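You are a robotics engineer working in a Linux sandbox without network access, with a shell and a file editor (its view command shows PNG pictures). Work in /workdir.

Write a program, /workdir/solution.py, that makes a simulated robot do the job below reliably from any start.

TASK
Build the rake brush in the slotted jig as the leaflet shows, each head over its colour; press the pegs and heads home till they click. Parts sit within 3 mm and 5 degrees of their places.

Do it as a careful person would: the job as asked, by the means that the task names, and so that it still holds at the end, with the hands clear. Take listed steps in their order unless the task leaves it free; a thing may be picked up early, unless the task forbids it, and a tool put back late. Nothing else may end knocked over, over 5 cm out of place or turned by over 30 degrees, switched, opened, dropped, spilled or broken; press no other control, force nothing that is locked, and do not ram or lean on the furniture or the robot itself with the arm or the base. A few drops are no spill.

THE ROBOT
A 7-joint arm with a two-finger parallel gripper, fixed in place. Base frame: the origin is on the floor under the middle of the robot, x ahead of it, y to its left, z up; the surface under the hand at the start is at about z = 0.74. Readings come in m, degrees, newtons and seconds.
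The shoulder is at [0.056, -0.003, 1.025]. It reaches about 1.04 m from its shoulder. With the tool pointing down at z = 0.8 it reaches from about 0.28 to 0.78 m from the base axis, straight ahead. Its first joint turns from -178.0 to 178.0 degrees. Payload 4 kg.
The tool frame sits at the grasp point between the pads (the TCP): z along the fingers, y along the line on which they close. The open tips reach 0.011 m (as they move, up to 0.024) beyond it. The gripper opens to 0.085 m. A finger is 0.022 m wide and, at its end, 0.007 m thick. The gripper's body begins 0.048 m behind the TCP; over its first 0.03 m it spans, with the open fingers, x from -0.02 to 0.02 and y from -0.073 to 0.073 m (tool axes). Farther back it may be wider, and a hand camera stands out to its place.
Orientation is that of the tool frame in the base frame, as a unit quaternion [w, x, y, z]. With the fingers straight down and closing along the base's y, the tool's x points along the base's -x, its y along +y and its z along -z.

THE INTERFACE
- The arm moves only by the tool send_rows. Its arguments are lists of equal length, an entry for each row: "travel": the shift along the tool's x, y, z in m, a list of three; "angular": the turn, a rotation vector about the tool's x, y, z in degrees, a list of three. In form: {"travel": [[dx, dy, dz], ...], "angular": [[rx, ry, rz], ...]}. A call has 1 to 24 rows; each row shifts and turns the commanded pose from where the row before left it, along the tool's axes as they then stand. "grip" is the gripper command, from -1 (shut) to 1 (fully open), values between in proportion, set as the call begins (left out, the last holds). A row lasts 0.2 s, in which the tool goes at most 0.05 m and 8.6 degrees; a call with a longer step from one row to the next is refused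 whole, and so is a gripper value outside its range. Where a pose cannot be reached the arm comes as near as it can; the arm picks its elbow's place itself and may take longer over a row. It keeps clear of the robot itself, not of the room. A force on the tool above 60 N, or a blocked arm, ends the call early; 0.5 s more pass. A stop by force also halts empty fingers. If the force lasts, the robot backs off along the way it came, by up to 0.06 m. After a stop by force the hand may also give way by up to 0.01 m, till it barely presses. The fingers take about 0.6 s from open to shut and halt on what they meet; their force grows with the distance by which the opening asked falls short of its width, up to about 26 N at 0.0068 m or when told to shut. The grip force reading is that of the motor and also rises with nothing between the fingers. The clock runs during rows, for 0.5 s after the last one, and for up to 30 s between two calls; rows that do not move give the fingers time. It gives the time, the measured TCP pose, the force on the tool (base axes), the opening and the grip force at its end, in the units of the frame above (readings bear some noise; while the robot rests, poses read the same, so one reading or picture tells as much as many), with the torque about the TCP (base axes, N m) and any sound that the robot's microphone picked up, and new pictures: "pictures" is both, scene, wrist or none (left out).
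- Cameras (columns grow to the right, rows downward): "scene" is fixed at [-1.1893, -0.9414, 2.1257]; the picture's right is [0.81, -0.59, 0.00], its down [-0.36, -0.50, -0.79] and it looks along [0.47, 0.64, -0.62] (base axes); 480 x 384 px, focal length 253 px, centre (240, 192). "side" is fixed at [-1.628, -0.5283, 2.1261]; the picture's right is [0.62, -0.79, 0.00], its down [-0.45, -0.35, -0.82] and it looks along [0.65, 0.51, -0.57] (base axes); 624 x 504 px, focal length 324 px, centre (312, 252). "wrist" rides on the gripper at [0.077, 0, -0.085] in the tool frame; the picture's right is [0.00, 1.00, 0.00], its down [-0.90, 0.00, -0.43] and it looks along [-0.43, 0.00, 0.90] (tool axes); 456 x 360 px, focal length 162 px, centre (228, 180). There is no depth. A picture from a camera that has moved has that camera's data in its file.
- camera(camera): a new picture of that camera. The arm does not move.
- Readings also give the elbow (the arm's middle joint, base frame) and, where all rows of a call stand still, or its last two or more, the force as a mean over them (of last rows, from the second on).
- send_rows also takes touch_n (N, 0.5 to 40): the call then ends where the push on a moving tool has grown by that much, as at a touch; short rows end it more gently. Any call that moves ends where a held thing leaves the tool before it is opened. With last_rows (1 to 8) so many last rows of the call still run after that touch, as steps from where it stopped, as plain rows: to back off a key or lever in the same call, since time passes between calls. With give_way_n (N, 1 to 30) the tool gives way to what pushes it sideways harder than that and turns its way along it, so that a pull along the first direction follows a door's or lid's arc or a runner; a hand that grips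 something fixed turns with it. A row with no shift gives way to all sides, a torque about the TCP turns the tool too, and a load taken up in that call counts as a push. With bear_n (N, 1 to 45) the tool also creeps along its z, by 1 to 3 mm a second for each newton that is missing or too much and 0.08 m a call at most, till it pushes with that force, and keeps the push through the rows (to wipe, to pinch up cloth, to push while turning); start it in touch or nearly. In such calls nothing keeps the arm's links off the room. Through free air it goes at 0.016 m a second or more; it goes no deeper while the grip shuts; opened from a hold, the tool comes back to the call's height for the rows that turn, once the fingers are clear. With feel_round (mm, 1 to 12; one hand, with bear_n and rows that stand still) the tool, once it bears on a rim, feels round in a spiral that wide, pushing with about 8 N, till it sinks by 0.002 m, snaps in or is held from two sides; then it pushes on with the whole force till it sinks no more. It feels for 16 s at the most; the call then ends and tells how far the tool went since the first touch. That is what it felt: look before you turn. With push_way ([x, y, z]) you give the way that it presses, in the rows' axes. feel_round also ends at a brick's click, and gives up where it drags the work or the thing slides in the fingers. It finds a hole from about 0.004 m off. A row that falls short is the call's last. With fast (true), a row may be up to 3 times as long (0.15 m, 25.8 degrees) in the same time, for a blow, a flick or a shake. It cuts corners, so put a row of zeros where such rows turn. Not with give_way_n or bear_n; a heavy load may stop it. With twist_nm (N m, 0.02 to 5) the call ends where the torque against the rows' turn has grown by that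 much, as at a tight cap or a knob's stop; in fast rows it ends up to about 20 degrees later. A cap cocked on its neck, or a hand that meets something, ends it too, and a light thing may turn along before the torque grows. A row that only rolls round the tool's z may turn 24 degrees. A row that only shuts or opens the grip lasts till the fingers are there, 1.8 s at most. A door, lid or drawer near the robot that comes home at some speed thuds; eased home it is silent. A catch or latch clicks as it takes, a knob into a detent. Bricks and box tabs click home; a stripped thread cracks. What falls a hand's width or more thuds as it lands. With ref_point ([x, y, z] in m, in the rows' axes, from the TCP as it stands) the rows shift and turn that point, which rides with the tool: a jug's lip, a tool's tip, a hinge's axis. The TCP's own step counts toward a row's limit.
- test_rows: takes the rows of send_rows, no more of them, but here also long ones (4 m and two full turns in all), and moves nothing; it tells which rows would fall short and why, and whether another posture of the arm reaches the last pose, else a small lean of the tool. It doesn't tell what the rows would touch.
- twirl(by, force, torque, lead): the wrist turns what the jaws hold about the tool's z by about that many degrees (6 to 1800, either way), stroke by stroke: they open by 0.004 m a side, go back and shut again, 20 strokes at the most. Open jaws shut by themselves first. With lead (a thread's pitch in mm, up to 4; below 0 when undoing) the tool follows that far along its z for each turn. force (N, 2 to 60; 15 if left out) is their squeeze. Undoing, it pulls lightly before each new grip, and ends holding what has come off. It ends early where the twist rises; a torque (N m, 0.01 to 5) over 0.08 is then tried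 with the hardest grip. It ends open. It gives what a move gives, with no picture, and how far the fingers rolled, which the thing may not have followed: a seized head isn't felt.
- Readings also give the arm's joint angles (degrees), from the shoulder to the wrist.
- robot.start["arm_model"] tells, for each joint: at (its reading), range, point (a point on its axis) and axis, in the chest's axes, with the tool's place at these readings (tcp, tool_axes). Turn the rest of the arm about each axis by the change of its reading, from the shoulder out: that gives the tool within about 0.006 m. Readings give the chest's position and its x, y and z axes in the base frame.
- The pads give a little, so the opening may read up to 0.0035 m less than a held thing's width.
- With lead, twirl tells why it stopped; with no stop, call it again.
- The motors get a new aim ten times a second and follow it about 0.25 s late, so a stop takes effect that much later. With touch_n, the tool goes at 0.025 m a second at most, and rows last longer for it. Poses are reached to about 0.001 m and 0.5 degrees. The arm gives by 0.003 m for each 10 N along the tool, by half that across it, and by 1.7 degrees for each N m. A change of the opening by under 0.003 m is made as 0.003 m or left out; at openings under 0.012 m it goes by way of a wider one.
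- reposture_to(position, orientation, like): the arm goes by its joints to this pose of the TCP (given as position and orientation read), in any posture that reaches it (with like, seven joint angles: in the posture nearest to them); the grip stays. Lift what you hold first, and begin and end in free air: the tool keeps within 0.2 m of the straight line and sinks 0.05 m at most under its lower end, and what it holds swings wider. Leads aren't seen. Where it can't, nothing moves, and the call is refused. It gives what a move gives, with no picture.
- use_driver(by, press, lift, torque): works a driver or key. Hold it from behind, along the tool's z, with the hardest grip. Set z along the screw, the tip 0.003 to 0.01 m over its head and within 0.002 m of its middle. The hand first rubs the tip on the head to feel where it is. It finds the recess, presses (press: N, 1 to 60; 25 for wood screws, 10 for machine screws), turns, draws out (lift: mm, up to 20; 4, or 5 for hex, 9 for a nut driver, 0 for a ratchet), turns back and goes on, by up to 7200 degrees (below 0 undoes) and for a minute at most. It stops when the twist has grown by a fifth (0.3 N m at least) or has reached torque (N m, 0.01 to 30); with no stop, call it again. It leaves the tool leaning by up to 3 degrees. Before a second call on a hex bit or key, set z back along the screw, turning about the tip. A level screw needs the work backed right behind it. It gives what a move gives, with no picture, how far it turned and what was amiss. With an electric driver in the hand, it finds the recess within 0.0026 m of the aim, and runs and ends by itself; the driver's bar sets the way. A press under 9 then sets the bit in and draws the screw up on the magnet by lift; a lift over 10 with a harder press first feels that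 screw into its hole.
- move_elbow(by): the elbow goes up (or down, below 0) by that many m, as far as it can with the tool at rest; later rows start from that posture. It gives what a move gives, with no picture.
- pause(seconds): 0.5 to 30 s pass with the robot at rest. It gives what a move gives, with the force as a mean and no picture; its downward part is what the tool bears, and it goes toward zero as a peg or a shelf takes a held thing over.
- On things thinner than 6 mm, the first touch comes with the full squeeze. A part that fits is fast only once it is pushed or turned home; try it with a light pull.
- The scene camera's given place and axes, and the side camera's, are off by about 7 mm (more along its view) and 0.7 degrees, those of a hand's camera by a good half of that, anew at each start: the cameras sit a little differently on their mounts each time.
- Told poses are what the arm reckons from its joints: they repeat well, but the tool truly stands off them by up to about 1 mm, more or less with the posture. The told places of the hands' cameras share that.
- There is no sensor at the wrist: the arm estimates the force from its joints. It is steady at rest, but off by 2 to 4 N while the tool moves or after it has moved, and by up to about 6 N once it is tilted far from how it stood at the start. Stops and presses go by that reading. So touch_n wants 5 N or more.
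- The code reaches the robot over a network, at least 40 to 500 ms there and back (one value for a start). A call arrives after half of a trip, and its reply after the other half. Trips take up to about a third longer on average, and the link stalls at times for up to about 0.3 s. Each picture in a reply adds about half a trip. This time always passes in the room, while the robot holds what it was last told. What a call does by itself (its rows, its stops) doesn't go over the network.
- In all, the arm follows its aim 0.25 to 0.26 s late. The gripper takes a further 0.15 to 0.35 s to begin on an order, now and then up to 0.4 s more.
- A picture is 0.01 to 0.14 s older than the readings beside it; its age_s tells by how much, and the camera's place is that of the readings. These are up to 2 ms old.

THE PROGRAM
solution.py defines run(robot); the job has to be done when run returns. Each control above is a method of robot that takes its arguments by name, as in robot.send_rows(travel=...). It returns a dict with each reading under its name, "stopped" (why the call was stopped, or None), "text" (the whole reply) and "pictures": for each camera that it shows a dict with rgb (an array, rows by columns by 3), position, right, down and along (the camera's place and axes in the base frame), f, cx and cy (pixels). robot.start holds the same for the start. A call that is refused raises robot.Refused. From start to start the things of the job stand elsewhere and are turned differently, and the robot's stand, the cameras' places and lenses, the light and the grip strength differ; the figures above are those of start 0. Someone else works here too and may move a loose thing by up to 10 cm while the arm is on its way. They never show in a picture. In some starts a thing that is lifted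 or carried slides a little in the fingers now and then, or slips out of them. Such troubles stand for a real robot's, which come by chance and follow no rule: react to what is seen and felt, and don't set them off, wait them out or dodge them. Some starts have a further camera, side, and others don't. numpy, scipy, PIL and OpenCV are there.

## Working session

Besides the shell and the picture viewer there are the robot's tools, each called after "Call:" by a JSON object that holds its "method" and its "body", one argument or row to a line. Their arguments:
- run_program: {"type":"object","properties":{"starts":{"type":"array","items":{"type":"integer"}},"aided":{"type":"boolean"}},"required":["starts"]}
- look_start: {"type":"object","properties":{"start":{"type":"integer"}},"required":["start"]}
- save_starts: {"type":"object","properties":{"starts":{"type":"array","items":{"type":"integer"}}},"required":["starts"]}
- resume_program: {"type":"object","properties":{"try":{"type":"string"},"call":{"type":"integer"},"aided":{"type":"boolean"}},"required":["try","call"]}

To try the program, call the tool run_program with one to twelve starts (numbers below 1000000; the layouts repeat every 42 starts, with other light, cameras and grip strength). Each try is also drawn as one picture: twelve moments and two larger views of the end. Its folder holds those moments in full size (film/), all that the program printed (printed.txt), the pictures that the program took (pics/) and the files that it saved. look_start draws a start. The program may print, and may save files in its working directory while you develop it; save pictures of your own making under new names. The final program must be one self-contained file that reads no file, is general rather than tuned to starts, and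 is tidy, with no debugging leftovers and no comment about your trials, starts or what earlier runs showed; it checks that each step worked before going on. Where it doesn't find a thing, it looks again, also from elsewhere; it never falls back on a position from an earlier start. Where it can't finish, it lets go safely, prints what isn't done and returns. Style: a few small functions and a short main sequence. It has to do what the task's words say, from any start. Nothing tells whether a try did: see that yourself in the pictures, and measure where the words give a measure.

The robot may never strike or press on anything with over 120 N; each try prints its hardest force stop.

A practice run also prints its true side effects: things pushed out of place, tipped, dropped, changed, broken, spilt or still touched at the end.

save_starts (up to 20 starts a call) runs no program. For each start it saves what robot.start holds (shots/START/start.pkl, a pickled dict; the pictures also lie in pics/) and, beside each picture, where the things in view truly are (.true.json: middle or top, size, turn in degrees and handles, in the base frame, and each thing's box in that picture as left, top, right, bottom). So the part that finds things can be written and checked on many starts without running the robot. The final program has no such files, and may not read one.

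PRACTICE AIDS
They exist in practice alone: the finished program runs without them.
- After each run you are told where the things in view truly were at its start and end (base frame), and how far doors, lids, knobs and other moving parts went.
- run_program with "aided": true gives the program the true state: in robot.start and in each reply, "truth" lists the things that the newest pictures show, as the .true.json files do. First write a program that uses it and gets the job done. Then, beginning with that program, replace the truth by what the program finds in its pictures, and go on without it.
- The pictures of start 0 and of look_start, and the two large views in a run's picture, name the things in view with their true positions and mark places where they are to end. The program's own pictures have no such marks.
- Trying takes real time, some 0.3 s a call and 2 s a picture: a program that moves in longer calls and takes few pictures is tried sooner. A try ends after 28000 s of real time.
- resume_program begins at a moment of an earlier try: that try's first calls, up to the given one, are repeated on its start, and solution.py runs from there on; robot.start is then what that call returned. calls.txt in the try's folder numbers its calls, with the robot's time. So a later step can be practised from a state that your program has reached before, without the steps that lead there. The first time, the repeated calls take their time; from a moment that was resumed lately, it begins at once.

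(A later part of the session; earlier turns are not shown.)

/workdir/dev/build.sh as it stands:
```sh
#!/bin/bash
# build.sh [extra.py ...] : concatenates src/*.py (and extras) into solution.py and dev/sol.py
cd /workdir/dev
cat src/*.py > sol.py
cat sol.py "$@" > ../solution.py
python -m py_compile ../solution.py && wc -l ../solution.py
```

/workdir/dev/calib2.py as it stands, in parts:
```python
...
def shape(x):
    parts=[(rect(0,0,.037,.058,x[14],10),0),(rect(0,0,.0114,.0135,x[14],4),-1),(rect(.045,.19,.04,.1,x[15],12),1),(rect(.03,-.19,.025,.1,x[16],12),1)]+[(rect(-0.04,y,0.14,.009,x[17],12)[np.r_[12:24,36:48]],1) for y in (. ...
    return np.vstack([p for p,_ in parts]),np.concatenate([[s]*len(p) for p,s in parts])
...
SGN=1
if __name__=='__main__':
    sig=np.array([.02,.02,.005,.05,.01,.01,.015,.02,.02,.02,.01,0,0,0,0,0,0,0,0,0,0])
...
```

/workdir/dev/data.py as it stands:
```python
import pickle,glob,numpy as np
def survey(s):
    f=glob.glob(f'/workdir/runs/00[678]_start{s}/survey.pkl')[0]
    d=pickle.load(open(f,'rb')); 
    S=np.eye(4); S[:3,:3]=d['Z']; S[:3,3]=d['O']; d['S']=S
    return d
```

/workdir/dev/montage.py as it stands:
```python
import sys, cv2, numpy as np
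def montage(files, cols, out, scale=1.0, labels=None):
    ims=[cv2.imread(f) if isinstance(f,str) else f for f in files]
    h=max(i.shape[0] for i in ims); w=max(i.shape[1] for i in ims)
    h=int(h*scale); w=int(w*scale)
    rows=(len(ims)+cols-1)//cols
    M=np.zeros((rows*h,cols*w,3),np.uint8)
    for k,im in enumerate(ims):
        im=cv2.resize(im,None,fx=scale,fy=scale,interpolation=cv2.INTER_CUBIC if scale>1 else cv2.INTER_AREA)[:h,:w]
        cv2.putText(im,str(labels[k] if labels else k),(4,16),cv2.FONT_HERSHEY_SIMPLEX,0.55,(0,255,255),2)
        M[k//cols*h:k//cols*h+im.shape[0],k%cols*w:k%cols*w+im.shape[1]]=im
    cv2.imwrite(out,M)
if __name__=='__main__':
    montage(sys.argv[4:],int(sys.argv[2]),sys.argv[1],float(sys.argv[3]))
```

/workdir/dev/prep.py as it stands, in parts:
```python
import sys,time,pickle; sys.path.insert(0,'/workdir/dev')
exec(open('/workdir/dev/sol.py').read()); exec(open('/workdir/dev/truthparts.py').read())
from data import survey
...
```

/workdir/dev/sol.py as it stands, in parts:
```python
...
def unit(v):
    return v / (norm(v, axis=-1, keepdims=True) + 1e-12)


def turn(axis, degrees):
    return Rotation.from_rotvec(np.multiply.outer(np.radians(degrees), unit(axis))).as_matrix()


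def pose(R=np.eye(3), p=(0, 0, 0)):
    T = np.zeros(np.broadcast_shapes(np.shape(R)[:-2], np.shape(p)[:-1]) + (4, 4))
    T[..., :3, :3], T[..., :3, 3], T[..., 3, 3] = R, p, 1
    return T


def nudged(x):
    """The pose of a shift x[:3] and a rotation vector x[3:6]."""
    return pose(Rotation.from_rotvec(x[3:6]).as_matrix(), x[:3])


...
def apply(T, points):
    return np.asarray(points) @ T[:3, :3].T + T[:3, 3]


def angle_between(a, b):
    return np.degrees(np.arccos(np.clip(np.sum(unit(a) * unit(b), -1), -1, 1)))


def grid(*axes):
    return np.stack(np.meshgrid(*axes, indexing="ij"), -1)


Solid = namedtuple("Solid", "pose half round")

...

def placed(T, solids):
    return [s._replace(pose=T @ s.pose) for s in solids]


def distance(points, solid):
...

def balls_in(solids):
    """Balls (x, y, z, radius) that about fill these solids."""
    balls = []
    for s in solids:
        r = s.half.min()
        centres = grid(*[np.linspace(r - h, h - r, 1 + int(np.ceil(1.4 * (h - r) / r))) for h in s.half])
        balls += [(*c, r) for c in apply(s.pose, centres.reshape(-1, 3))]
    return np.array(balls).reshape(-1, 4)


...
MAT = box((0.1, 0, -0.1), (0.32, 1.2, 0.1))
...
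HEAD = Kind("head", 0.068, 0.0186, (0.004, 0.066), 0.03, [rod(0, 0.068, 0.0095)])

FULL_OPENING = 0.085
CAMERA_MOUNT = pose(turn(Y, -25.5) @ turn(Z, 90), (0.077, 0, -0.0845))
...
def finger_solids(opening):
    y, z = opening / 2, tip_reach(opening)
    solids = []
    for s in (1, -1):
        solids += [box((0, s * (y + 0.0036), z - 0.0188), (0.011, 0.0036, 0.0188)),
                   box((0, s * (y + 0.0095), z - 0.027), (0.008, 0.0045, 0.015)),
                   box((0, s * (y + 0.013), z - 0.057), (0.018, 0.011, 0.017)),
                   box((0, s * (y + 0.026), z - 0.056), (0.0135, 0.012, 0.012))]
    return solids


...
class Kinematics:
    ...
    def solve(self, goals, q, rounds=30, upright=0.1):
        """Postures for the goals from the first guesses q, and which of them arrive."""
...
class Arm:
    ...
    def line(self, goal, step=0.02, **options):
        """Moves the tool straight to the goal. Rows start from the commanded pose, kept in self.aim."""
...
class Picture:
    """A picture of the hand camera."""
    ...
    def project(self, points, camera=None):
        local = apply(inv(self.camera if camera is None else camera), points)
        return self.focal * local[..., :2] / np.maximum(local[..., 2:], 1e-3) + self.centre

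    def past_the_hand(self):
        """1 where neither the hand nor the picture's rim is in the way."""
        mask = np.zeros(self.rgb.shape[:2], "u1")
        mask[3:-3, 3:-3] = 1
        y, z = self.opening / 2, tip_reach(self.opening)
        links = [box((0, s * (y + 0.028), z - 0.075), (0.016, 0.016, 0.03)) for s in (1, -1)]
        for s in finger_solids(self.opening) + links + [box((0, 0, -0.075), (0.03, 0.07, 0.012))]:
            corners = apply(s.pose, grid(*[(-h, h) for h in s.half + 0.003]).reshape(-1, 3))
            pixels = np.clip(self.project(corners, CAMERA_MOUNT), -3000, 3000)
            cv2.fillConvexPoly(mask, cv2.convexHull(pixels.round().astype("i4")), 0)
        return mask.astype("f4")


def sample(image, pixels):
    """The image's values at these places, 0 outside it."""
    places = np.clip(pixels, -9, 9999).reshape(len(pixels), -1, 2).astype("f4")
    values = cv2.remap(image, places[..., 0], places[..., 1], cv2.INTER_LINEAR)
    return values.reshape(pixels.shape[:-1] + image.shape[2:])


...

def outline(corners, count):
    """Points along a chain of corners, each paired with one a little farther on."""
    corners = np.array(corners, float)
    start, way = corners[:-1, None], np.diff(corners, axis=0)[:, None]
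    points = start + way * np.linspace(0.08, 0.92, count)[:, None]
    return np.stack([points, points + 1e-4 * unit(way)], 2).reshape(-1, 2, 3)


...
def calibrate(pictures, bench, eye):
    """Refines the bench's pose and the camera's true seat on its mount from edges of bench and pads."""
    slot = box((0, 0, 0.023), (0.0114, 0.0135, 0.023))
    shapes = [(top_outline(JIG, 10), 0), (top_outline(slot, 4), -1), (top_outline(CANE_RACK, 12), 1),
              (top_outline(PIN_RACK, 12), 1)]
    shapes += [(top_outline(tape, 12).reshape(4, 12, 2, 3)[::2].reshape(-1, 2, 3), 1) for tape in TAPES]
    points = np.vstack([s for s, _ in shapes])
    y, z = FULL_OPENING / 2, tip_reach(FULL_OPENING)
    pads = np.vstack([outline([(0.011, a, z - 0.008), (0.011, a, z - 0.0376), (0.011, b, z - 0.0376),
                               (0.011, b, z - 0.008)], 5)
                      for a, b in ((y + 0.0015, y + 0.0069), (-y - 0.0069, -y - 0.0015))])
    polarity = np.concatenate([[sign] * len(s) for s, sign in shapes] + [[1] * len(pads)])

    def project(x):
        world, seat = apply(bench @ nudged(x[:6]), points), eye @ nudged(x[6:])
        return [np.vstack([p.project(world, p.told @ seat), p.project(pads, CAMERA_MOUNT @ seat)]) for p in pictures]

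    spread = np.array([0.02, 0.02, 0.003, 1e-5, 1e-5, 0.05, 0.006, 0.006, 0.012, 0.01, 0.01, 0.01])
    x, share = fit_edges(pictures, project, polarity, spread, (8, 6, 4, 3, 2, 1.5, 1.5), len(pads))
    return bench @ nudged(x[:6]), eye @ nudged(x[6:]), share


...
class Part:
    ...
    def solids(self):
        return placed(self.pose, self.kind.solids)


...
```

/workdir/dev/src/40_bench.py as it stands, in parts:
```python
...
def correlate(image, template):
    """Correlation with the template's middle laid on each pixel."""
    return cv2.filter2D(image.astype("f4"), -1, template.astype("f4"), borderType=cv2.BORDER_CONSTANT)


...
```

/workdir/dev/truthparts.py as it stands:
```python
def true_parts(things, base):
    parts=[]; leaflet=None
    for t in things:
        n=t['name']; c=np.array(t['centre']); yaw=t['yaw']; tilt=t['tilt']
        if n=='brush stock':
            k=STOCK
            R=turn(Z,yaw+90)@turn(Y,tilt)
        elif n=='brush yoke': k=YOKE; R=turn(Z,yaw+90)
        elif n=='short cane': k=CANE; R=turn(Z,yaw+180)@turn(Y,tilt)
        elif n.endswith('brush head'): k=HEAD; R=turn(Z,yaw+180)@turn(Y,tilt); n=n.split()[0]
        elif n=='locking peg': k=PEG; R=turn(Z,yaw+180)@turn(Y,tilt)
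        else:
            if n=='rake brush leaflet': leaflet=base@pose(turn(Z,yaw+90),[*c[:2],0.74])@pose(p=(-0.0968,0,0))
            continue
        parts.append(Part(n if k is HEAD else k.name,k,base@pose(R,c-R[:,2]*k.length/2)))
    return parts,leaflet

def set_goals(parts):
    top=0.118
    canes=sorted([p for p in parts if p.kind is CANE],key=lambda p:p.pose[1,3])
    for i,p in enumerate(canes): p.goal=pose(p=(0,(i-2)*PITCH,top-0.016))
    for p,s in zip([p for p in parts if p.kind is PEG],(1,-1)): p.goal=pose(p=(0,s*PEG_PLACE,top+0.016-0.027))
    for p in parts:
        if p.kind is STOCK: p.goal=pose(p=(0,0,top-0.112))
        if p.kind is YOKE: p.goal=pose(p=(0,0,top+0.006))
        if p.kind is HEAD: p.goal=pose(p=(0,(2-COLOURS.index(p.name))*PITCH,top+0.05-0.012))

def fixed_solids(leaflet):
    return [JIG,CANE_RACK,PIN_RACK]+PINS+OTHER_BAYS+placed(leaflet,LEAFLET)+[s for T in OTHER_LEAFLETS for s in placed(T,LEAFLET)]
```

View /workdir/view/m.png

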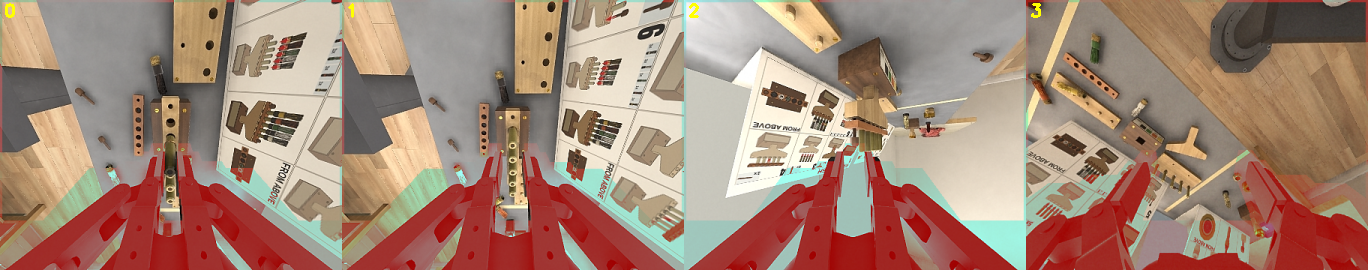

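```bash
cd /workdir/dev; python - <<'EOF'
p='/workdir/dev/src/10_base.py'; s=open(p).read()
a=s.index('Solid = namedtuple'); b=s.index('def placed')
s=s[:a]+'''Solid = namedtuple("Solid", "stuff pose half round")


def box(stuff, centre, half, R=np.eye(3)):
    return Solid(stuff, pose(R, centre), np.array(half), False)


def rod(stuff, low, high, radius, x=0.0, y=0.0):
    return Solid(stuff, pose(p=(x, y, (low + high) / 2)), np.array([radius, radius, (high - low) / 2]), True)


def corners(solid):
    return apply(solid.pose, grid(*[(-h, h) for h in solid.half]).reshape(-1, 3))


'''+s[b:]
s=s.replace('''def balls_in(solids):''','''def hit(origin, rays, solid):
    """After how many of their lengths the rays meet the solid (infinite if they miss it)."""
    o, d = (origin - solid.pose[:3, 3]) @ solid.pose[:3, :3], rays @ solid.pose[:3, :3] + 1e-12
    middle, half = -o / d, solid.half / np.abs(d)
    if solid.round:
        flat = np.sum(d[..., :2] ** 2, -1, keepdims=True)
        middle[..., :2] = -np.sum(o[..., :2] * d[..., :2], -1, keepdims=True) / flat
        square = middle[..., :1] ** 2 - (np.sum(o[..., :2] ** 2, -1, keepdims=True) - solid.half[0] ** 2) / flat
        half[..., :2] = np.sqrt(np.maximum(square, 0))
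    near, far = (middle - half).max(-1), (middle + half).min(-1)
    return np.where((near < far) & (far > 0), near, np.inf)


def balls_in(solids):''')
open(p,'w').write(s)

p='/workdir/dev/src/20_models.py'; s=open(p).read()
a=s.index('MAT = '); b=s.index('FULL_OPENING')
s=s[:a]+'''MAT = box("mat", (0.1, 0, -0.1), (0.32, 1.2, 0.1))
JIG = box("walnut", (0, 0, 0.023), (0.037, 0.058, 0.023))
CANE_RACK = box("beech", (0.045, 0.19, 0.009), (0.04, 0.1, 0.009))
PIN_RACK = box("beech", (0.03, -0.19, 0.006), (0.025, 0.1, 0.006))
PINS = [rod("beech", 0.01, 0.022, 0.005, 0.03, -0.19 + 0.04 * i) for i in range(-2, 3)]
TAPES = [box("tape", (0.02, y, 0), (0.24, 0.009, 0.0006)) for y in (0.32, -0.32)]
OTHER_BAYS = [box("other", (-0.11, -0.57, 0.035), (0.021, 0.2, 0.037)),
              box("other", (-0.005, -0.585, 0.035), (0.035, 0.2, 0.037)),
              box("other", (-0.11, 0.57, 0.012), (0.025, 0.203, 0.013)),
              box("other", (-0.01, 0.6, 0.04), (0.03, 0.187, 0.04))]
LEAFLET = [box("other", (0.092, 0, 0.125), (0.02, 0.211, 0.153), turn(Y, 30)),
           box("other", (0.125, 0, 0.05), (0.07, 0.211, 0.05))]
OTHER_LEAFLETS = [pose(p=(0.13, 0.6, 0)), pose(p=(0.14, -0.61, 0))]

COLOURS = ["flax", "pine", "rush", "heather", "hemp"]
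PITCH, PEG_PLACE = 0.022, 0.066

Kind = namedtuple("Kind", "name length width grippable balance solids")
STOCK = Kind("stock", 0.112, 0.026, (0.002, 0.062), 0.08,
             [box("beech", (0, 0, 0.05), (0.011, 0.013, 0.05)), box("beech", (0, 0, 0.101), (0.011, 0.076, 0.011))]
             + [box("beech", (0, 0.038 * s, 0.0855), (0.011, 0.034, 0.01), turn(X, 21.5 * s)) for s in (1, -1)])
CANE = Kind("cane", 0.066, 0.012, (0.024, 0.065), 0.055, [rod("cane", 0, 0.066, 0.006), rod("cane", 0.016, 0.021, 0.008)])
YOKE = Kind("yoke", 0.010, 0.022, (-0.075, 0.075), 0, [box("cherry", (0, 0, 0.005), (0.011, 0.076, 0.005))])
PEG = Kind("peg", 0.041, 0.013, (0.027, 0.041), 0.034, [rod("peg", 0, 0.027, 0.003), rod("peg", 0.027, 0.041, 0.0065)])
HEADS = [Kind("head", 0.068, 0.018, (0.004, 0.066), 0.03, [rod("twine", 0, 0.014, 0.0093), rod(colour, 0.014, 0.068, 0.0093)])
         for colour in COLOURS]

'''+s[b:]
s=s.replace('[box((0, s *','[box("hand", (0, s *').replace('                   box((0, s *','                   box("hand", (0, s *')
open(p,'w').write(s)

p='/workdir/dev/src/40_bench.py'; s=open(p).read()
s=s.replace('links = [box((0,','links = [box("hand", (0,').replace('[box((0, 0, -0.075)','[box("hand", (0, 0, -0.075)').replace('slot = box((0','slot = box("walnut", (0')
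s=s.replace('''            corners = apply(s.pose, grid(*[(-h, h) for h in s.half + 0.003]).reshape(-1, 3))
            pixels = np.clip(self.project(corners, CAMERA_MOUNT), -3000, 3000)
''','''            pixels = np.clip(self.project(corners(s._replace(half=s.half + 0.003)), CAMERA_MOUNT), -3000, 3000)
''')
s=s.replace('''def outline(corners, count):
    """Points along a chain of corners, each paired with one a little farther on."""
    corners = np.array(corners, float)
    start, way = corners[:-1, None], np.diff(corners, axis=0)[:, None]''','''def outline(chain, count):
    """Points along a chain of corners, each paired with one a little farther on."""
    start, way = np.array(chain)[:-1, None], np.diff(chain, axis=0)[:, None]''')
s=s.replace('''

def sample(image''','''
    def render(self, solids):
        """For each pixel, the depth at which it meets these solids and the number of that solid (or -1)."""
        rows, columns = self.open_view.shape
        pixels = grid(range(rows), range(columns))[..., ::-1]
        rays = np.dstack([(pixels - self.centre) / self.focal, np.ones((rows, columns))]) @ self.camera[:3, :3].T
        depth, which = np.full((rows, columns), 9.0), np.full((rows, columns), -1)
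        for i, solid in enumerate(solids):
            seen_at = self.project(corners(solid))
            (u0, v0), (u1, v1) = np.clip([seen_at.min(0), seen_at.max(0) + 2], 0, 9999).astype(int)
            window = np.s_[v0:v1, u0:u1]
            met = hit(self.camera[:3, 3], rays[window], solid)
            which[window][met < depth[window]] = i
            depth[window] = np.minimum(depth[window], met)
        return depth.astype("f4"), which


def sample(image''',1)
open(p,'w').write(s)
p='/workdir/dev/truthparts.py'; s=open(p).read()
s=s.replace("k=HEAD; R=turn(Z,yaw+180)@turn(Y,tilt); n=n.split()[0]","n=n.split()[0]; k=HEADS[COLOURS.index(n)]; R=turn(Z,yaw+180)@turn(Y,tilt)").replace("n if k is HEAD else","n if k.name=='head' else").replace("p.kind is HEAD","p.kind.name=='head'").replace('top+0.05-0.012','top+0.035').replace('top+0.016-0.027','top-0.012').replace('top+0.006','top+0.005')
open(p,'w').write(s)
EOF
./build.sh; cat > load.py <<'EOF'
import sys,time,pickle; sys.path.insert(0,'/workdir/dev')
exec(open('/workdir/dev/sol.py').read()); exec(open('/workdir/dev/truthparts.py').read())
from data import survey
from montage import montage
CAL=pickle.load(open('/workdir/dev/calib.pkl','rb'))
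def load(s):
    d=survey(s); b,eye,L=CAL[s]
    pics=[Picture(l['pic'],0.085) for l in d['log']]
    for p in pics: p.camera=inv(b)@p.told@eye
    parts,leaf=true_parts(d['truth'],inv(b))
    return d,pics,parts,leaf
EOF
cat > stats.py <<'EOF'
exec(open('/workdir/dev/load.py').read())
def shades(p, mat):
    L=np.log(p.rgb+8)@np.array([[1/3,1,-.5],[1/3,0,1],[1/3,-1,-.5]],'f4')
    small=L[::4,::4]; m=(mat*p.open_view)[::4,::4,None]>0
    f=np.median(small[m[...,0]],0)
    for _ in range(3):
        w=(m*np.exp(-(((small-f)/(0.4,0.12,0.06))**2).sum(-1,keepdims=True))).astype('f4')
        mean=(w*small).sum((0,1))/w.sum()
        f=(cv2.GaussianBlur(w*small,(0,0),8)+1e-3*mean)/(cv2.GaussianBlur(w,(0,0),8)[...,None]+1e-3)
    return L-cv2.resize(f,L.shape[1::-1])
D={}
for s in range(20):
    d,pics,parts,leaf=load(s)
    F=[MAT]+TAPES+fixed_solids(leaf)
    for p in pics[3:9]:
        _,w0=p.render(F); S=F+[x for o in parts for x in o.solids()]
        _,w=p.render(S); f=shades(p,w0==0)
        names=np.array([x.stuff for x in S]+['floor'])[w]
        for n in set(x.stuff for x in S)|{'floor'}:
            m=cv2.erode(((names==n)*p.open_view).astype('u1'),np.ones((3,3),'u1'))>0
            v=f[m]
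            if len(v): D.setdefault(n,[]).append((s,v[::max(1,len(v)//400)]))
pickle.dump(D,open('stats.pkl','wb'))
import matplotlib; matplotlib.use('Agg'); import matplotlib.pyplot as plt
fig,ax=plt.subplots(1,2,figsize=(14,7))
C=dict(mat='gray',walnut='saddlebrown',beech='wheat',tape='khaki',cane='olive',cherry='salmon',peg='purple',twine='cyan',flax='gold',pine='red',rush='green',heather='black',hemp='lightblue')
for n,c in C.items():
    v=np.vstack([x for _,x in D[n]]); print(n,len(v),np.median(v,0).round(2),(np.percentile(v,84,axis=0)/2-np.percentile(v,16,axis=0)/2).round(2),'start sd',np.std([np.median(x,0) for _,x in D[n] if len(x)>30],0).round(2))
    v=v[np.random.permutation(len(v))[:700]]
    ax[0].scatter(v[:,1],v[:,0],s=3,c=c); ax[1].scatter(v[:,1],v[:,2],s=3,c=c,label=n)
ax[1].legend(markerscale=4); plt.tight_layout(); plt.savefig('/workdir/view/m.png',dpi=90)
EOF
python stats.py
```

```text
639 ../solution.pyTraceback (most recent call last):
  File "/workdir/dev/stats.py", line 24, in <module>
    import matplotlib; matplotlib.use('Agg'); import matplotlib.pyplot as plt
    ^^^^^^^^^^^^^^^^^
ModuleNotFoundError: No module named 'matplotlib'
```

View /workdir/view/m.png

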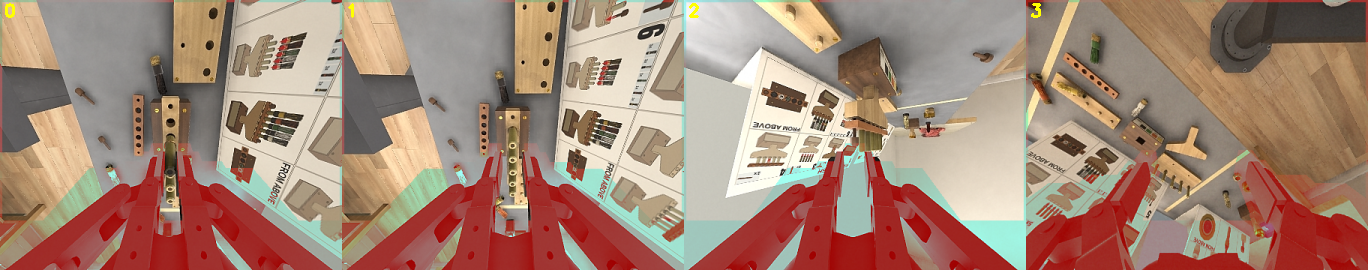

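```bash
cd /workdir/dev; sed -i '/^import matplotlib/,$d' stats.py; cat > plot.py <<'EOF'
import pickle,numpy as np,cv2
D=pickle.load(open('stats.pkl','rb'))
im=np.full((600,1200,3),255,np.uint8)
C=dict(mat=(128,128,128),walnut=(19,69,139),beech=(140,200,245),tape=(140,230,200),cane=(0,128,128),cherry=(180,114,250),peg=(160,0,160),twine=(255,200,0),flax=(0,215,255),pine=(0,0,255),rush=(0,160,0),heather=(0,0,0),hemp=(255,100,100))
for k,(n,c) in enumerate(C.items()):
    v=np.vstack([x for _,x in D[n]]); print(n,len(v),np.median(v,0).round(2),(np.percentile(v,84,axis=0)/2-np.percentile(v,16,axis=0)/2).round(2),'start sd',np.std([np.median(x,0) for _,x in D[n] if len(x)>30],0).round(2))
    for b,w,g in v[np.random.permutation(len(v))[:700]]:
        cv2.circle(im,(int(80+w*300),int(200-b*200)),1,c,-1); cv2.circle(im,(int(680+w*300),int(350-g*500)),1,c,-1)
    cv2.putText(im,n,(1090,20+18*k),0,0.55,c,2)
cv2.imwrite('/workdir/view/m.png',im)
EOF
python plot.py
```

```text
mat 48258 [ 0.02 -0.   -0.  ] [0.07 0.01 0.  ] start sd [0. 0. 0.]
walnut 49741 [-0.15  0.43 -0.01] [0.28 0.1  0.01] start sd [0.06 0.05 0.  ]
beech 49240 [0.27 0.48 0.07] [0.11 0.04 0.01] start sd [0.03 0.02 0.  ]
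tape 51879 [0.4  0.35 0.09] [0.04 0.04 0.01] start sd [0.03 0.07 0.01]
cane 45671 [-0.33  0.66  0.17] [0.28 0.12 0.06] start sd [0.14 0.04 0.03]
cherry 42774 [-0.05  0.67 -0.01] [0.42 0.14 0.02] start sd [0.17 0.1  0.01]
peg 15272 [-0.41  0.39 -0.01] [0.23 0.09 0.01] start sd [0.1  0.07 0.  ]
twine 34281 [-0.2   0.57  0.12] [0.28 0.33 0.07] start sd [0.15 0.22 0.05]
flax 32797 [-0.13  0.8   0.25] [0.26 0.34 0.13] start sd [0.13 0.26 0.09]
pine 27258 [-0.34  0.93 -0.03] [0.28 0.59 0.04] start sd [0.18 0.46 0.02]
rush 26629 [-0.57  0.19  0.35] [0.29 0.09 0.15] start sd [0.18 0.06 0.13]
heather 28952 [-0.81  0.13 -0.01] [0.41 0.09 0.02] start sd [0.31 0.08 0.01]
hemp 29063 [0.16 0.11 0.03] [0.28 0.06 0.01] start sd [0.16 0.04 0.01]
```

View /workdir/view/m.png

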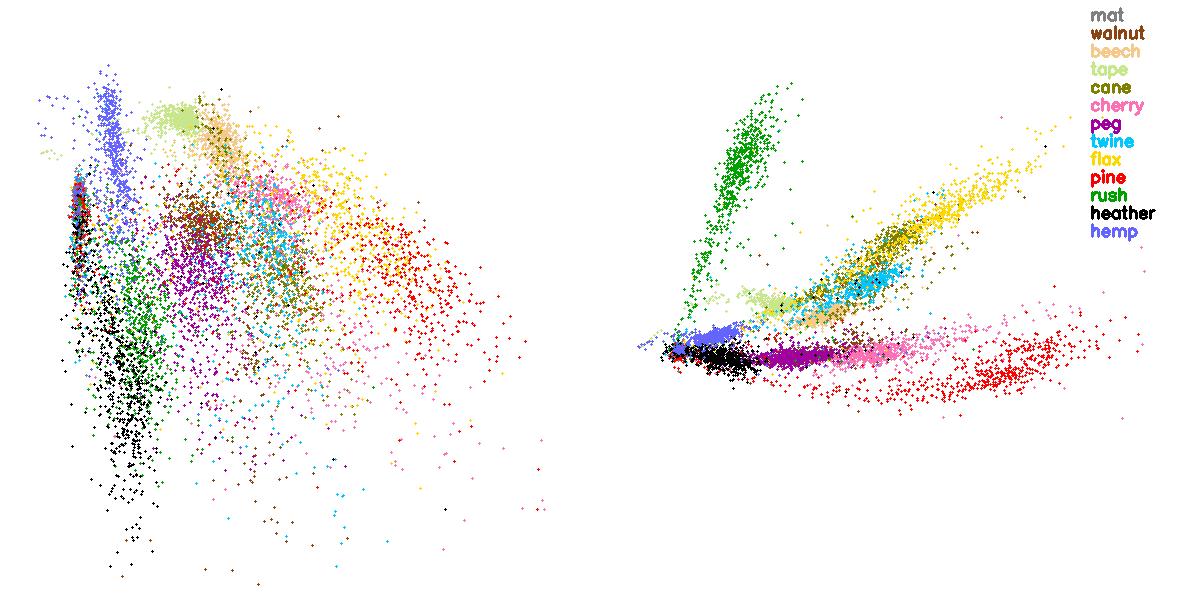

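```bash
cd /workdir/dev; python - <<'EOF'
import pickle,numpy as np
from data import survey
from collections import Counter
D=pickle.load(open('stats.pkl','rb'))
for n in ('pine','flax','rush','peg','cherry'):
    print(n,[(s,round(float(np.median(np.vstack([x for t,x in D[n] if t==s])[:,1])),2)) for s in sorted({t for t,_ in D[n]})])
for s in range(20):
    c=Counter(t['name'] for t in survey(s)['truth'])
    print(s,{k:v for k,v in c.items() if v!={'short cane':5,'locking peg':2}.get(k,1)},end='; ')
EOF
```

```text
pine [(0, 1.09), (1, 1.07), (2, 0.31), (3, 1.12), (4, 0.99), (5, 0.06), (6, 1.01), (7, 1.03), (8, 1.03), (9, 1.05), (10, 0.05), (11, 0.01), (12, 1.05), (13, 1.08), (14, 1.07), (15, 0.01), (16, 1.06), (17, 0.15), (18, 1.07), (19, 1.05)]
flax [(0, 0.85), (1, 0.86), (2, 0.4), (3, 0.76), (4, 0.87), (5, 0.49), (6, 0.86), (7, 0.86), (8, 0.02), (9, 0.61), (10, 0.85), (11, 0.86), (12, 0.85), (13, 0.87), (14, 0.88), (15, 0.87), (16, 0.63), (17, 0.05), (18, 0.78), (19, 0.88)]
rush [(0, 0.2), (1, 0.04), (2, 0.19), (3, 0.2), (4, 0.19), (5, 0.18), (6, 0.17), (7, 0.2), (8, 0.2), (9, 0.18), (10, 0.17), (11, 0.19), (12, 0.23), (13, 0.21), (14, 0.09), (15, 0.19), (16, 0.05), (17, 0.17), (18, 0.18), (19, 0.2)]
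peg [(0, 0.41), (1, 0.37), (2, 0.34), (3, 0.4), (4, 0.39), (5, 0.36), (6, 0.44), (7, 0.37), (8, 0.4), (9, 0.38), (10, 0.4), (11, 0.38), (12, 0.41), (13, 0.39), (14, 0.41), (15, 0.38), (16, 0.36), (17, 0.44), (18, 0.01), (19, 0.39)]
cherry [(0, 0.58), (1, 0.68), (2, 0.7), (3, 0.75), (4, 0.67), (5, 0.61), (6, 0.65), (7, 0.68), (8, 0.66), (9, 0.72), (10, 0.68), (11, 0.69), (12, 0.68), (13, 0.62), (14, 0.68), (15, 0.62), (16, 0.68), (17, 0.72), (18, 0.62), (19, 0.68)]
0 {'brush yoke': 2, 'hemp brush head': 2}; 1 {}; 2 {}; 3 {}; 4 {}; 5 {}; 6 {}; 7 {}; 8 {}; 9 {}; 10 {}; 11 {}; 12 {}; 13 {}; 14 {}; 15 {}; 16 {}; 17 {}; 18 {}; 19 {}; 
```

```bash
cd /workdir/dev; cat > t2.py <<'EOF'
exec(open('/workdir/dev/load.py').read())
ims=[];lab=[]
for s,n in ((2,'pine'),(2,'flax'),(5,'pine'),(10,'pine'),(11,'pine'),(15,'pine'),(8,'flax'),(17,'flax'),(1,'rush'),(14,'rush'),(18,'peg'),(16,'rush')):
    d,pics,parts,leaf=load(s)
    o=[p for p in parts if p.name==n][0]; c=apply(o.pose,[0,0,o.kind.length/2])
    p=min(pics[3:9],key=lambda p:norm(p.project(c)-(228,120)))
    u=p.project(c).round().astype(int); im=np.pad(p.rgb[...,::-1].astype('u1'),((60,60),(60,60),(0,0)))[max(u[1],0):u[1]+120,max(u[0],0):u[0]+120]
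    im=cv2.resize(im,None,fx=2,fy=2)
    e=((p.project(apply(o.pose,[[0,0,0],[0,0,o.kind.length]]))-u+60)*2).astype(int)
    cv2.line(im,tuple(e[0]),tuple(e[1]),(255,0,255),1); cv2.circle(im,tuple(e[0]),3,(255,0,255))
    t=[t for t in d['truth'] if n in t['name']][0]
    ims.append(im); lab.append(f"{s} {n} {t['yaw']} {t['tilt']}")
montage(ims,6,'/workdir/view/m.png',1,lab)
EOF
python t2.py
```

```text
(no output)
```

View /workdir/view/m.png

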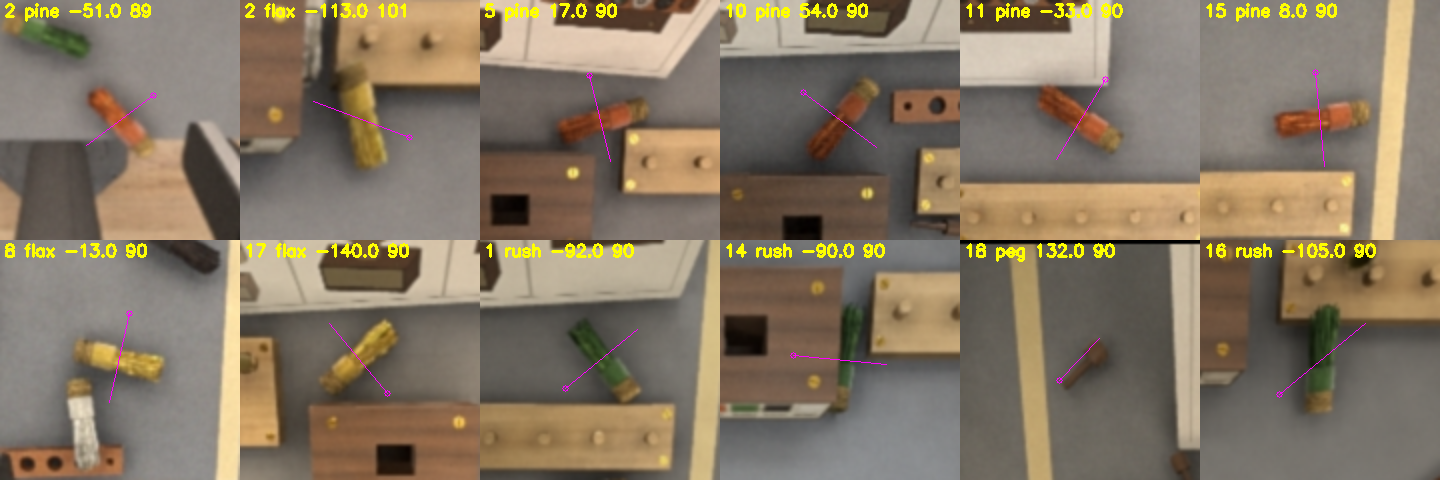

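```bash
cd /workdir/dev
python - <<'EOF'
import pickle,numpy as np
D=pickle.load(open('stats.pkl','rb'))
for n in 'mat walnut beech tape cane cherry peg twine flax pine rush heather hemp'.split():
    L=[x for s,x in D[n] if s!=18 and len(x)>15]
    if n!='mat': L=[x for x in L if np.mean(np.hypot(x[:,1],x[:,2])<0.04)<0.12]
    v=np.vstack(L); m=np.median(v,0); h=m[1:]+(1e-3,0) if n!='mat' else np.array([1,0.]); h/=np.linalg.norm(h)
    o=(v-m)@[[1,0,0],[0,h[0],-h[1]],[0,h[1],h[0]]]
    print(n,len(v),m.round(2),np.percentile(o,[3,16,84,97],axis=0).T.round(3).tolist())
EOF
```

```text
mat 45848 [ 0.02 -0.   -0.  ] [[-0.315, -0.102, 0.04, 0.078], [-0.018, -0.008, 0.01, 0.062], [-0.011, -0.005, 0.005, 0.012]]
walnut 47298 [-0.15  0.43 -0.01] [[-1.28, -0.459, 0.108, 0.232], [-0.151, -0.071, 0.118, 0.251], [-0.02, -0.011, 0.021, 0.108]]
beech 46762 [0.27 0.48 0.07] [[-0.665, -0.14, 0.089, 0.169], [-0.099, -0.044, 0.044, 0.124], [-0.018, -0.009, 0.008, 0.024]]
tape 49402 [0.4  0.35 0.09] [[-0.135, -0.038, 0.042, 0.076], [-0.232, -0.059, 0.027, 0.046], [-0.014, -0.009, 0.02, 0.069]]
cane 43488 [-0.33  0.66  0.17] [[-0.477, -0.214, 0.338, 0.7], [-0.275, -0.16, 0.099, 0.172], [-0.067, -0.035, 0.037, 0.053]]
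cherry 38542 [-0.06  0.67 -0.  ] [[-1.226, -0.713, 0.122, 0.217], [-0.343, -0.106, 0.16, 0.476], [-0.036, -0.019, 0.026, 0.09]]
peg 14715 [-0.41  0.39 -0.01] [[-0.698, -0.294, 0.167, 0.3], [-0.201, -0.092, 0.077, 0.162], [-0.022, -0.011, 0.012, 0.03]]
twine 16774 [-0.24  0.61  0.13] [[-1.145, -0.438, 0.194, 0.358], [-0.483, -0.15, 0.087, 0.216], [-0.033, -0.015, 0.021, 0.084]]
flax 21731 [-0.14  0.85  0.27] [[-0.668, -0.27, 0.256, 0.437], [-0.611, -0.276, 0.163, 0.304], [-0.05, -0.025, 0.019, 0.054]]
pine 15670 [-0.4   1.06 -0.05] [[-0.536, -0.28, 0.222, 0.395], [-0.717, -0.332, 0.164, 0.318], [-0.072, -0.05, 0.058, 0.098]]
rush 19438 [-0.6   0.19  0.36] [[-0.525, -0.275, 0.28, 0.537], [-0.302, -0.133, 0.07, 0.138], [-0.11, -0.037, 0.023, 0.042]]
heather 17205 [-0.89  0.15 -0.02] [[-0.556, -0.291, 0.321, 0.708], [-0.134, -0.071, 0.066, 0.148], [-0.03, -0.015, 0.013, 0.049]]
hemp 18166 [0.21 0.12 0.03] [[-0.659, -0.285, 0.238, 0.354], [-0.08, -0.035, 0.039, 0.092], [-0.017, -0.007, 0.006, 0.016]]
```

```bash
cd /workdir/dev; python - <<'EOF'
p='/workdir/dev/src/40_bench.py'; s=open(p).read()
a=s.index('\n    def render(self, solids):'); b=s.index('\n\ndef sample(image')
s=s[:a]+s[b:]
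open(p,'w').write(s)
EOF
cat > src/45_parts.py <<'EOF'

# ---------------------------------------------------------------- finding the parts

# Log brightness, warmth and greenness relative to the mat; spreads of brightness, along and across the hue.
STUFFS = {
    "mat": (-0.05, 0.005, 0, 0.16, 0.022, 0.01), "tape": (0.38, 0.33, 0.09, 0.1, 0.08, 0.022),
    "walnut": (-0.25, 0.44, -0.01, 0.35, 0.1, 0.022), "beech": (0.2, 0.47, 0.07, 0.22, 0.08, 0.016),
    "cherry": (-0.15, 0.66, 0, 0.4, 0.14, 0.025), "cane": (-0.3, 0.62, 0.17, 0.28, 0.15, 0.035),
    "peg": (-0.42, 0.35, -0.01, 0.24, 0.11, 0.016), "twine": (-0.28, 0.55, 0.12, 0.3, 0.14, 0.022),
    "flax": (-0.14, 0.8, 0.255, 0.27, 0.24, 0.026), "pine": (-0.4, 1.0, -0.05, 0.26, 0.27, 0.05),
    "rush": (-0.58, 0.17, 0.32, 0.28, 0.13, 0.032), "heather": (-0.87, 0.14, -0.02, 0.32, 0.07, 0.016),
    "hemp": (0.2, 0.115, 0.025, 0.27, 0.045, 0.01)}
STUFF_NUMBER = {name: i for i, name in enumerate([*STUFFS, "other"])}
TO_SHADES = np.array([[1 / 3, 1, -0.5], [1 / 3, 0, 1], [1 / 3, -1, -0.5]], "f4")


def blur(image, sigma):
    return cv2.GaussianBlur(image.astype("f4"), (0, 0), sigma)


def likelihood(shade, stuff):
    light, warm, green, *spread = STUFFS[stuff]
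    a, b = unit(np.array([warm, green]))
    off = (shade - np.float32([light, warm, green])) @ np.float32(np.array([[1, 0, 0], [0, a, -b], [0, b, a]]) / spread)
    fall = 1 / (1 + np.einsum("...i,...i", off, off) / 7)
    return fall ** 5 / np.float32(np.prod(spread))


class View:
    """A picture, or a cut from it, in colours relative to the mat's."""

    def __init__(self, camera, focal, centre, shade, open_view):
        self.camera, self.focal, self.centre, self.shade, self.open_view = camera, focal, centre, shade, open_view
        pixels = grid(*map(range, open_view.shape))[..., ::-1]
        self.rays = np.float32(np.dstack([(pixels - centre) / focal, np.ones(open_view.shape)]) @ camera[:3, :3].T)
        self.empty = np.full(open_view.shape, 9, "f4"), np.full(open_view.shape, STUFF_NUMBER["other"], "u1")

    project = Picture.project

    def render(self, solids, onto=None):
        """For each pixel, the depth at which it meets these solids and the number of the stuff there."""
        depth, stuff = (layer.copy() for layer in onto or self.empty)
        for solid in solids:
            seen_at = self.project(corners(solid))
            (u0, v0), (u1, v1) = np.clip([seen_at.min(0), seen_at.max(0) + 2], 0, 9999).astype(int)
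            window = np.s_[v0:v1, u0:u1]
            if depth[window].size:
                met = hit(self.camera[:3, 3], self.rays[window], solid)
                stuff[window][met < depth[window]] = STUFF_NUMBER[solid.stuff]
                depth[window] = np.minimum(depth[window], met)
        return depth, stuff

    def cut(self, point, size, pixels=128):
        """The square round a point, about that many metres wide."""
        zoom = pixels / size * apply(inv(self.camera), point)[2] / self.focal
        shift = pixels / 2 - zoom * self.project(point)
        warp = np.c_[zoom * np.eye(2), shift]
        return View(self.camera, zoom * self.focal, zoom * self.centre + shift,
                    *(cv2.warpAffine(image, warp, (pixels, pixels)) for image in (self.shade, self.open_view)))

    def evidence(self, kind, behind):
        """For each stuff of a kind, how far each pixel speaks for it (1) or against it (-1)."""
        if not hasattr(self, "likely"):
            self.likely = {stuff: likelihood(self.shade, stuff) for stuff in STUFFS}
        near = {stuff: cv2.dilate(np.uint8(behind == i), np.ones((5, 5))) for stuff, i in STUFF_NUMBER.items()}
        expected = sum(near[stuff] * self.likely[stuff] for stuff in STUFFS) + 0.5
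        anything = sum(self.likely.values())
        usable = (self.open_view > 0.99) & (behind != STUFF_NUMBER["other"])
        own = {s.stuff for s in kind.solids}
        rival = expected + 0.15 * (anything - sum(self.likely[stuff] for stuff in own))
        return {stuff: usable * (self.likely[stuff] - rival) / (sum(self.likely[s] for s in own) + rival) for stuff in own}


def view_of(picture, camera, fixed):
    view = View(camera, picture.focal, picture.centre, np.log(picture.rgb + 8) @ TO_SHADES, picture.open_view)
    view.fixed = view.render(fixed)
    small, mat = view.shade[::4, ::4], ((view.fixed[1] == STUFF_NUMBER["mat"]) & (view.open_view > 0))[::4, ::4]
    level = np.median(small[mat], 0) if mat.any() else small.mean((0, 1))
    for _ in range(3):
        weight = (mat * np.exp(-np.sum(((small - level) / (0.4, 0.12, 0.06)) ** 2, -1)))[..., None] + 1e-9
        mean = np.sum(weight * small, (0, 1)) / weight.sum()
        level = (blur(weight * small, 8) + 1e-3 * mean) / (blur(weight, 8)[..., None] + 1e-3)
    view.shade = view.shade - cv2.resize(np.float32(level), view.shade.shape[1::-1])
    return view


def middle_of(kind, where):
    return apply(where, kind.length / 2 * Z)


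def lying(kind, x=0.0, y=0.0, yaw=0.0):
    """The pose of a part that lies flat on the mat with its middle at (x, y)."""
    R = np.eye(3) if kind is YOKE else turn(Y, 90)
    height = -min(corners(s)[:, 2].min() for s in placed(pose(R), kind.solids))
    return pose(turn(Z, yaw), (x, y, height)) @ pose(R, -kind.length / 2 * R[:, 2] * (1, 1, 0))


def likely_places(kind, views, others, count, near=None):
    """The flat poses that match best in a map of the mat, drawn from all the views."""
    step, flat = 0.002, lying(kind)
    height = middle_of(kind, flat)[2]
    ground = grid(np.arange(-0.27, 0.3, step), np.arange(-0.46, 0.46, step), [height])[:, :, 0]
    if near is not None:
        ground = grid(*[np.arange(-0.11, 0.11, step)] * 2, [height])[:, :, 0] + near * (1, 1, 0)
    maps, total = {s.stuff: 0 for s in kind.solids}, 10
    for view in views:
        depth, behind = view.render(others, view.fixed)
        pixels, sight = view.project(ground), ground - view.camera[:3, 3]
        weight = (sample(view.open_view * (behind != STUFF_NUMBER["other"]), pixels) * sight[..., 2] ** 6 / np.sum(sight ** 2, -1) ** 5
                  * (sample(depth, pixels) > sight @ view.camera[:3, 2] - 0.012))
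        total += weight
        for stuff, evidence in view.evidence(kind, behind).items():
            maps[stuff] += weight * sample(evidence, pixels)
    around, yaws = grid(*[np.arange(-45, 46) * step] * 2, [height])[:, :, 0], np.arange(0, 360, 10)
    match = np.zeros((len(yaws),) + ground.shape[:2], "f4")
    for layer, yaw in zip(match, yaws):
        for stuff in maps:
            shape = np.any([distance(around, s) < 0 for s in placed(lying(kind, yaw=yaw), kind.solids) if s.stuff == stuff], 0)
            layer += correlate(maps[stuff] / total, shape)
    places = []
    for _ in range(count):
        k, i, j = np.unravel_index(match.argmax(), match.shape)
        places.append(lying(kind, *ground[i, j, :2], yaws[k]))
        match[np.cos(np.radians(yaws - yaws[k])) > 0.7, max(i - 8, 0):i + 9, max(j - 8, 0):j + 9] = -1e9
    return places


def align(kind, where, views, known):
    """Shifts and turns a pose till the part's outline fits in the views; gives it with the fit's worth."""
    middle = middle_of(kind, where)
    size = 2 * max(norm(corners(s) - middle, axis=1).max() for s in placed(where, kind.solids)) + 0.035
    facing = [v for v in views if sample(v.open_view, v.project(middle[None]))[0] > 0 and (middle - v.camera[:3, 3]) @ v.camera[:3, 2] > 0.04]
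    cuts = [v.cut(middle, size) for v in sorted(facing, key=lambda v: norm(v.camera[:3, 3] - middle))[:5]]
    scenes = [cut.render(known) for cut in cuts]
    evidences = [cut.evidence(kind, behind) for cut, (_, behind) in zip(cuts, scenes)]
    stiffness = np.array([0.05, 0.05, 0.006, 0.15, 0.15, 0.5]) ** -2.0
    x, worth = np.zeros(6), 0
    for sigma in (5, 4, 3, 3, 2, 2, 1.5, 1.2, 1.2):
        H, g, agreed, area = np.diag(stiffness), -stiffness * x, 0, 200
        moved = pose(p=middle) @ nudged(x) @ pose(p=-middle) @ where
        for cut, (ground, _), evidence in zip(cuts, scenes, evidences):
            depth, stuff = cut.render(placed(moved, kind.solids))
            inside, shown = depth < 9, (depth < ground + 0.004) | (depth == 9)
            depth = blur(depth * inside, sigma) / (blur(inside, sigma) + 1e-6)
            for name, speaks in evidence.items():
                mask, sure = stuff == STUFF_NUMBER[name], np.abs(speaks) * shown
                agreed, area = agreed + np.sum(speaks * shown * mask), area + np.sum(mask * shown * (speaks != 0))
                dv, du = np.gradient(blur(mask, sigma))
                rim = np.hypot(du, dv) > 0.03 / sigma
                miss = blur(sure * ((speaks > 0) * 1.0 - mask), sigma)[rim]
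                slope = np.c_[du[rim], dv[rim]] @ cut.camera[:3, :2].T
                slope -= np.sum(slope * cut.rays[rim], 1, keepdims=True) * cut.camera[:3, 2]
                slope *= -cut.focal / np.maximum(depth[rim, None], 0.02)
                J = np.c_[slope, np.cross(cut.camera[:3, 3] + cut.rays[rim] * depth[rim, None] - middle - x[:3], slope)]
                H += J.T @ (J * blur(sure, sigma)[rim, None])
                g += J.T @ miss
        x, worth = x + np.linalg.solve(H, g), agreed / area
    return pose(p=middle) @ nudged(x) @ pose(p=-middle) @ where, worth


def find(kind, views, fixed, others, near=None):
    """The pose of the best match for this kind among the views, and its worth."""
    fits = []
    for place in likely_places(kind, views, others, 3, near):
        fits.append(align(kind, place, views, fixed + others))
        if fits[-1][1] > 0.6:
            break
    return max(fits, key=lambda fit: fit[1])
EOF
./build.sh; cat > dettest.py <<'EOF'
exec(open('/workdir/dev/load.py').read())
def overlay(v,rgb,kind,where,size=0.16):
    c=middle_of(kind,where); cut=v.cut(c,size,200)
    zoom=cut.focal/v.focal; im=cv2.warpAffine(rgb[...,::-1].copy(),np.c_[zoom*np.eye(2),cut.centre-zoom*v.centre],(200,200)).astype('u1')
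    st=cut.render(placed(where,kind.solids))[1]
    im[cv2.morphologyEx(st,cv2.MORPH_GRADIENT,np.ones((2,2)))>0]=(255,0,255)
    return im
if __name__=='__main__':
  bad=[];lab=[]
  for s in map(int,sys.argv[1:]):
    d,pics,parts,leaf=load(s); t0=time.time()
    F=[MAT]+TAPES+fixed_solids(leaf); others=[x for p in parts if p.kind is CANE for x in p.solids()]
    pics=pics[3:9]; views=[view_of(p,p.camera,F) for p in pics]; out=[]
    for kind in [STOCK,YOKE]+HEADS+[PEG,PEG]:
        where,worth=find(kind,views,F,others); others=others+placed(where,kind.solids)
        c=middle_of(kind,where); t=min([p for p in parts if p.kind is kind],key=lambda p:norm(middle_of(kind,p.pose)-c))
        e=(c-middle_of(kind,t.pose))*1000; dt=angle_between(where[:3,2],Z)-angle_between(t.pose[:3,2],Z)
        out.append('%s %.2f %s t%+.0f'%(t.name[:4],worth,','.join('%.0f'%x for x in e),dt))
        if norm(e)>3 or abs(dt)>4 or worth<0.4:
            i=min(range(6),key=lambda i:norm(views[i].project(c)-(228,120))); bad.append(overlay(views[i],pics[i].rgb,kind,where)); lab.append(f'{s} {t.name}')
    print(s,'%.0fs'%(time.time()-t0),' | '.join(out),flush=True)
  if bad: montage(bad[:28],7,'/workdir/view/m.png',1,lab)
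EOF
python dettest.py 1 2 3 4
```

```text
792 ../solution.py
1 9s stoc 0.87 1,-1,2 t-1 | yoke 0.63 -1,-1,-0 t+15 | flax 0.61 -1,-1,0 t-4 | pine 0.64 0,-1,-0 t+1 | rush 0.74 -0,-1,1 t-2 | heat 0.60 -1,-1,-2 t-2 | hemp 0.81 -0,-2,1 t-1 | peg 0.67 0,-2,2 t+2 | peg 0.57 -1,-1,1 t-4
2 8s stoc 0.86 0,0,1 t+0 | yoke 0.66 -0,-1,-0 t+11 | flax 0.61 1,0,-1 t+1 | pine 0.70 -3,-2,-1 t-2 | rush 0.75 0,0,-1 t+0 | heat 0.56 0,-0,0 t-10 | hemp 0.73 1,-1,1 t-1 | peg 0.63 0,-1,1 t+7 | peg 0.55 0,0,1 t+4
3 9s stoc 0.90 1,1,2 t-1 | yoke 0.53 0,-2,-2 t+18 | flax 0.63 1,-0,-1 t+0 | pine 0.68 -1,1,-0 t+0 | rush 0.76 -0,0,-1 t-1 | heat 0.62 0,1,-2 t+2 | hemp 0.74 -1,1,0 t+1 | peg 0.64 1,1,0 t-2 | peg 0.62 0,0,1 t-3
4 8s stoc 0.88 0,1,2 t-0 | yoke 0.63 -0,-0,1 t+15 | flax 0.56 -1,0,-2 t-0 | pine 0.68 2,-7,-14 t-4 | rush 0.75 1,-0,-0 t+2 | heat 0.65 -1,-0,-2 t+2 | hemp 0.74 1,0,-0 t+4 | peg 0.68 1,1,1 t-2 | peg 0.59 4,1,-3 t-0
```

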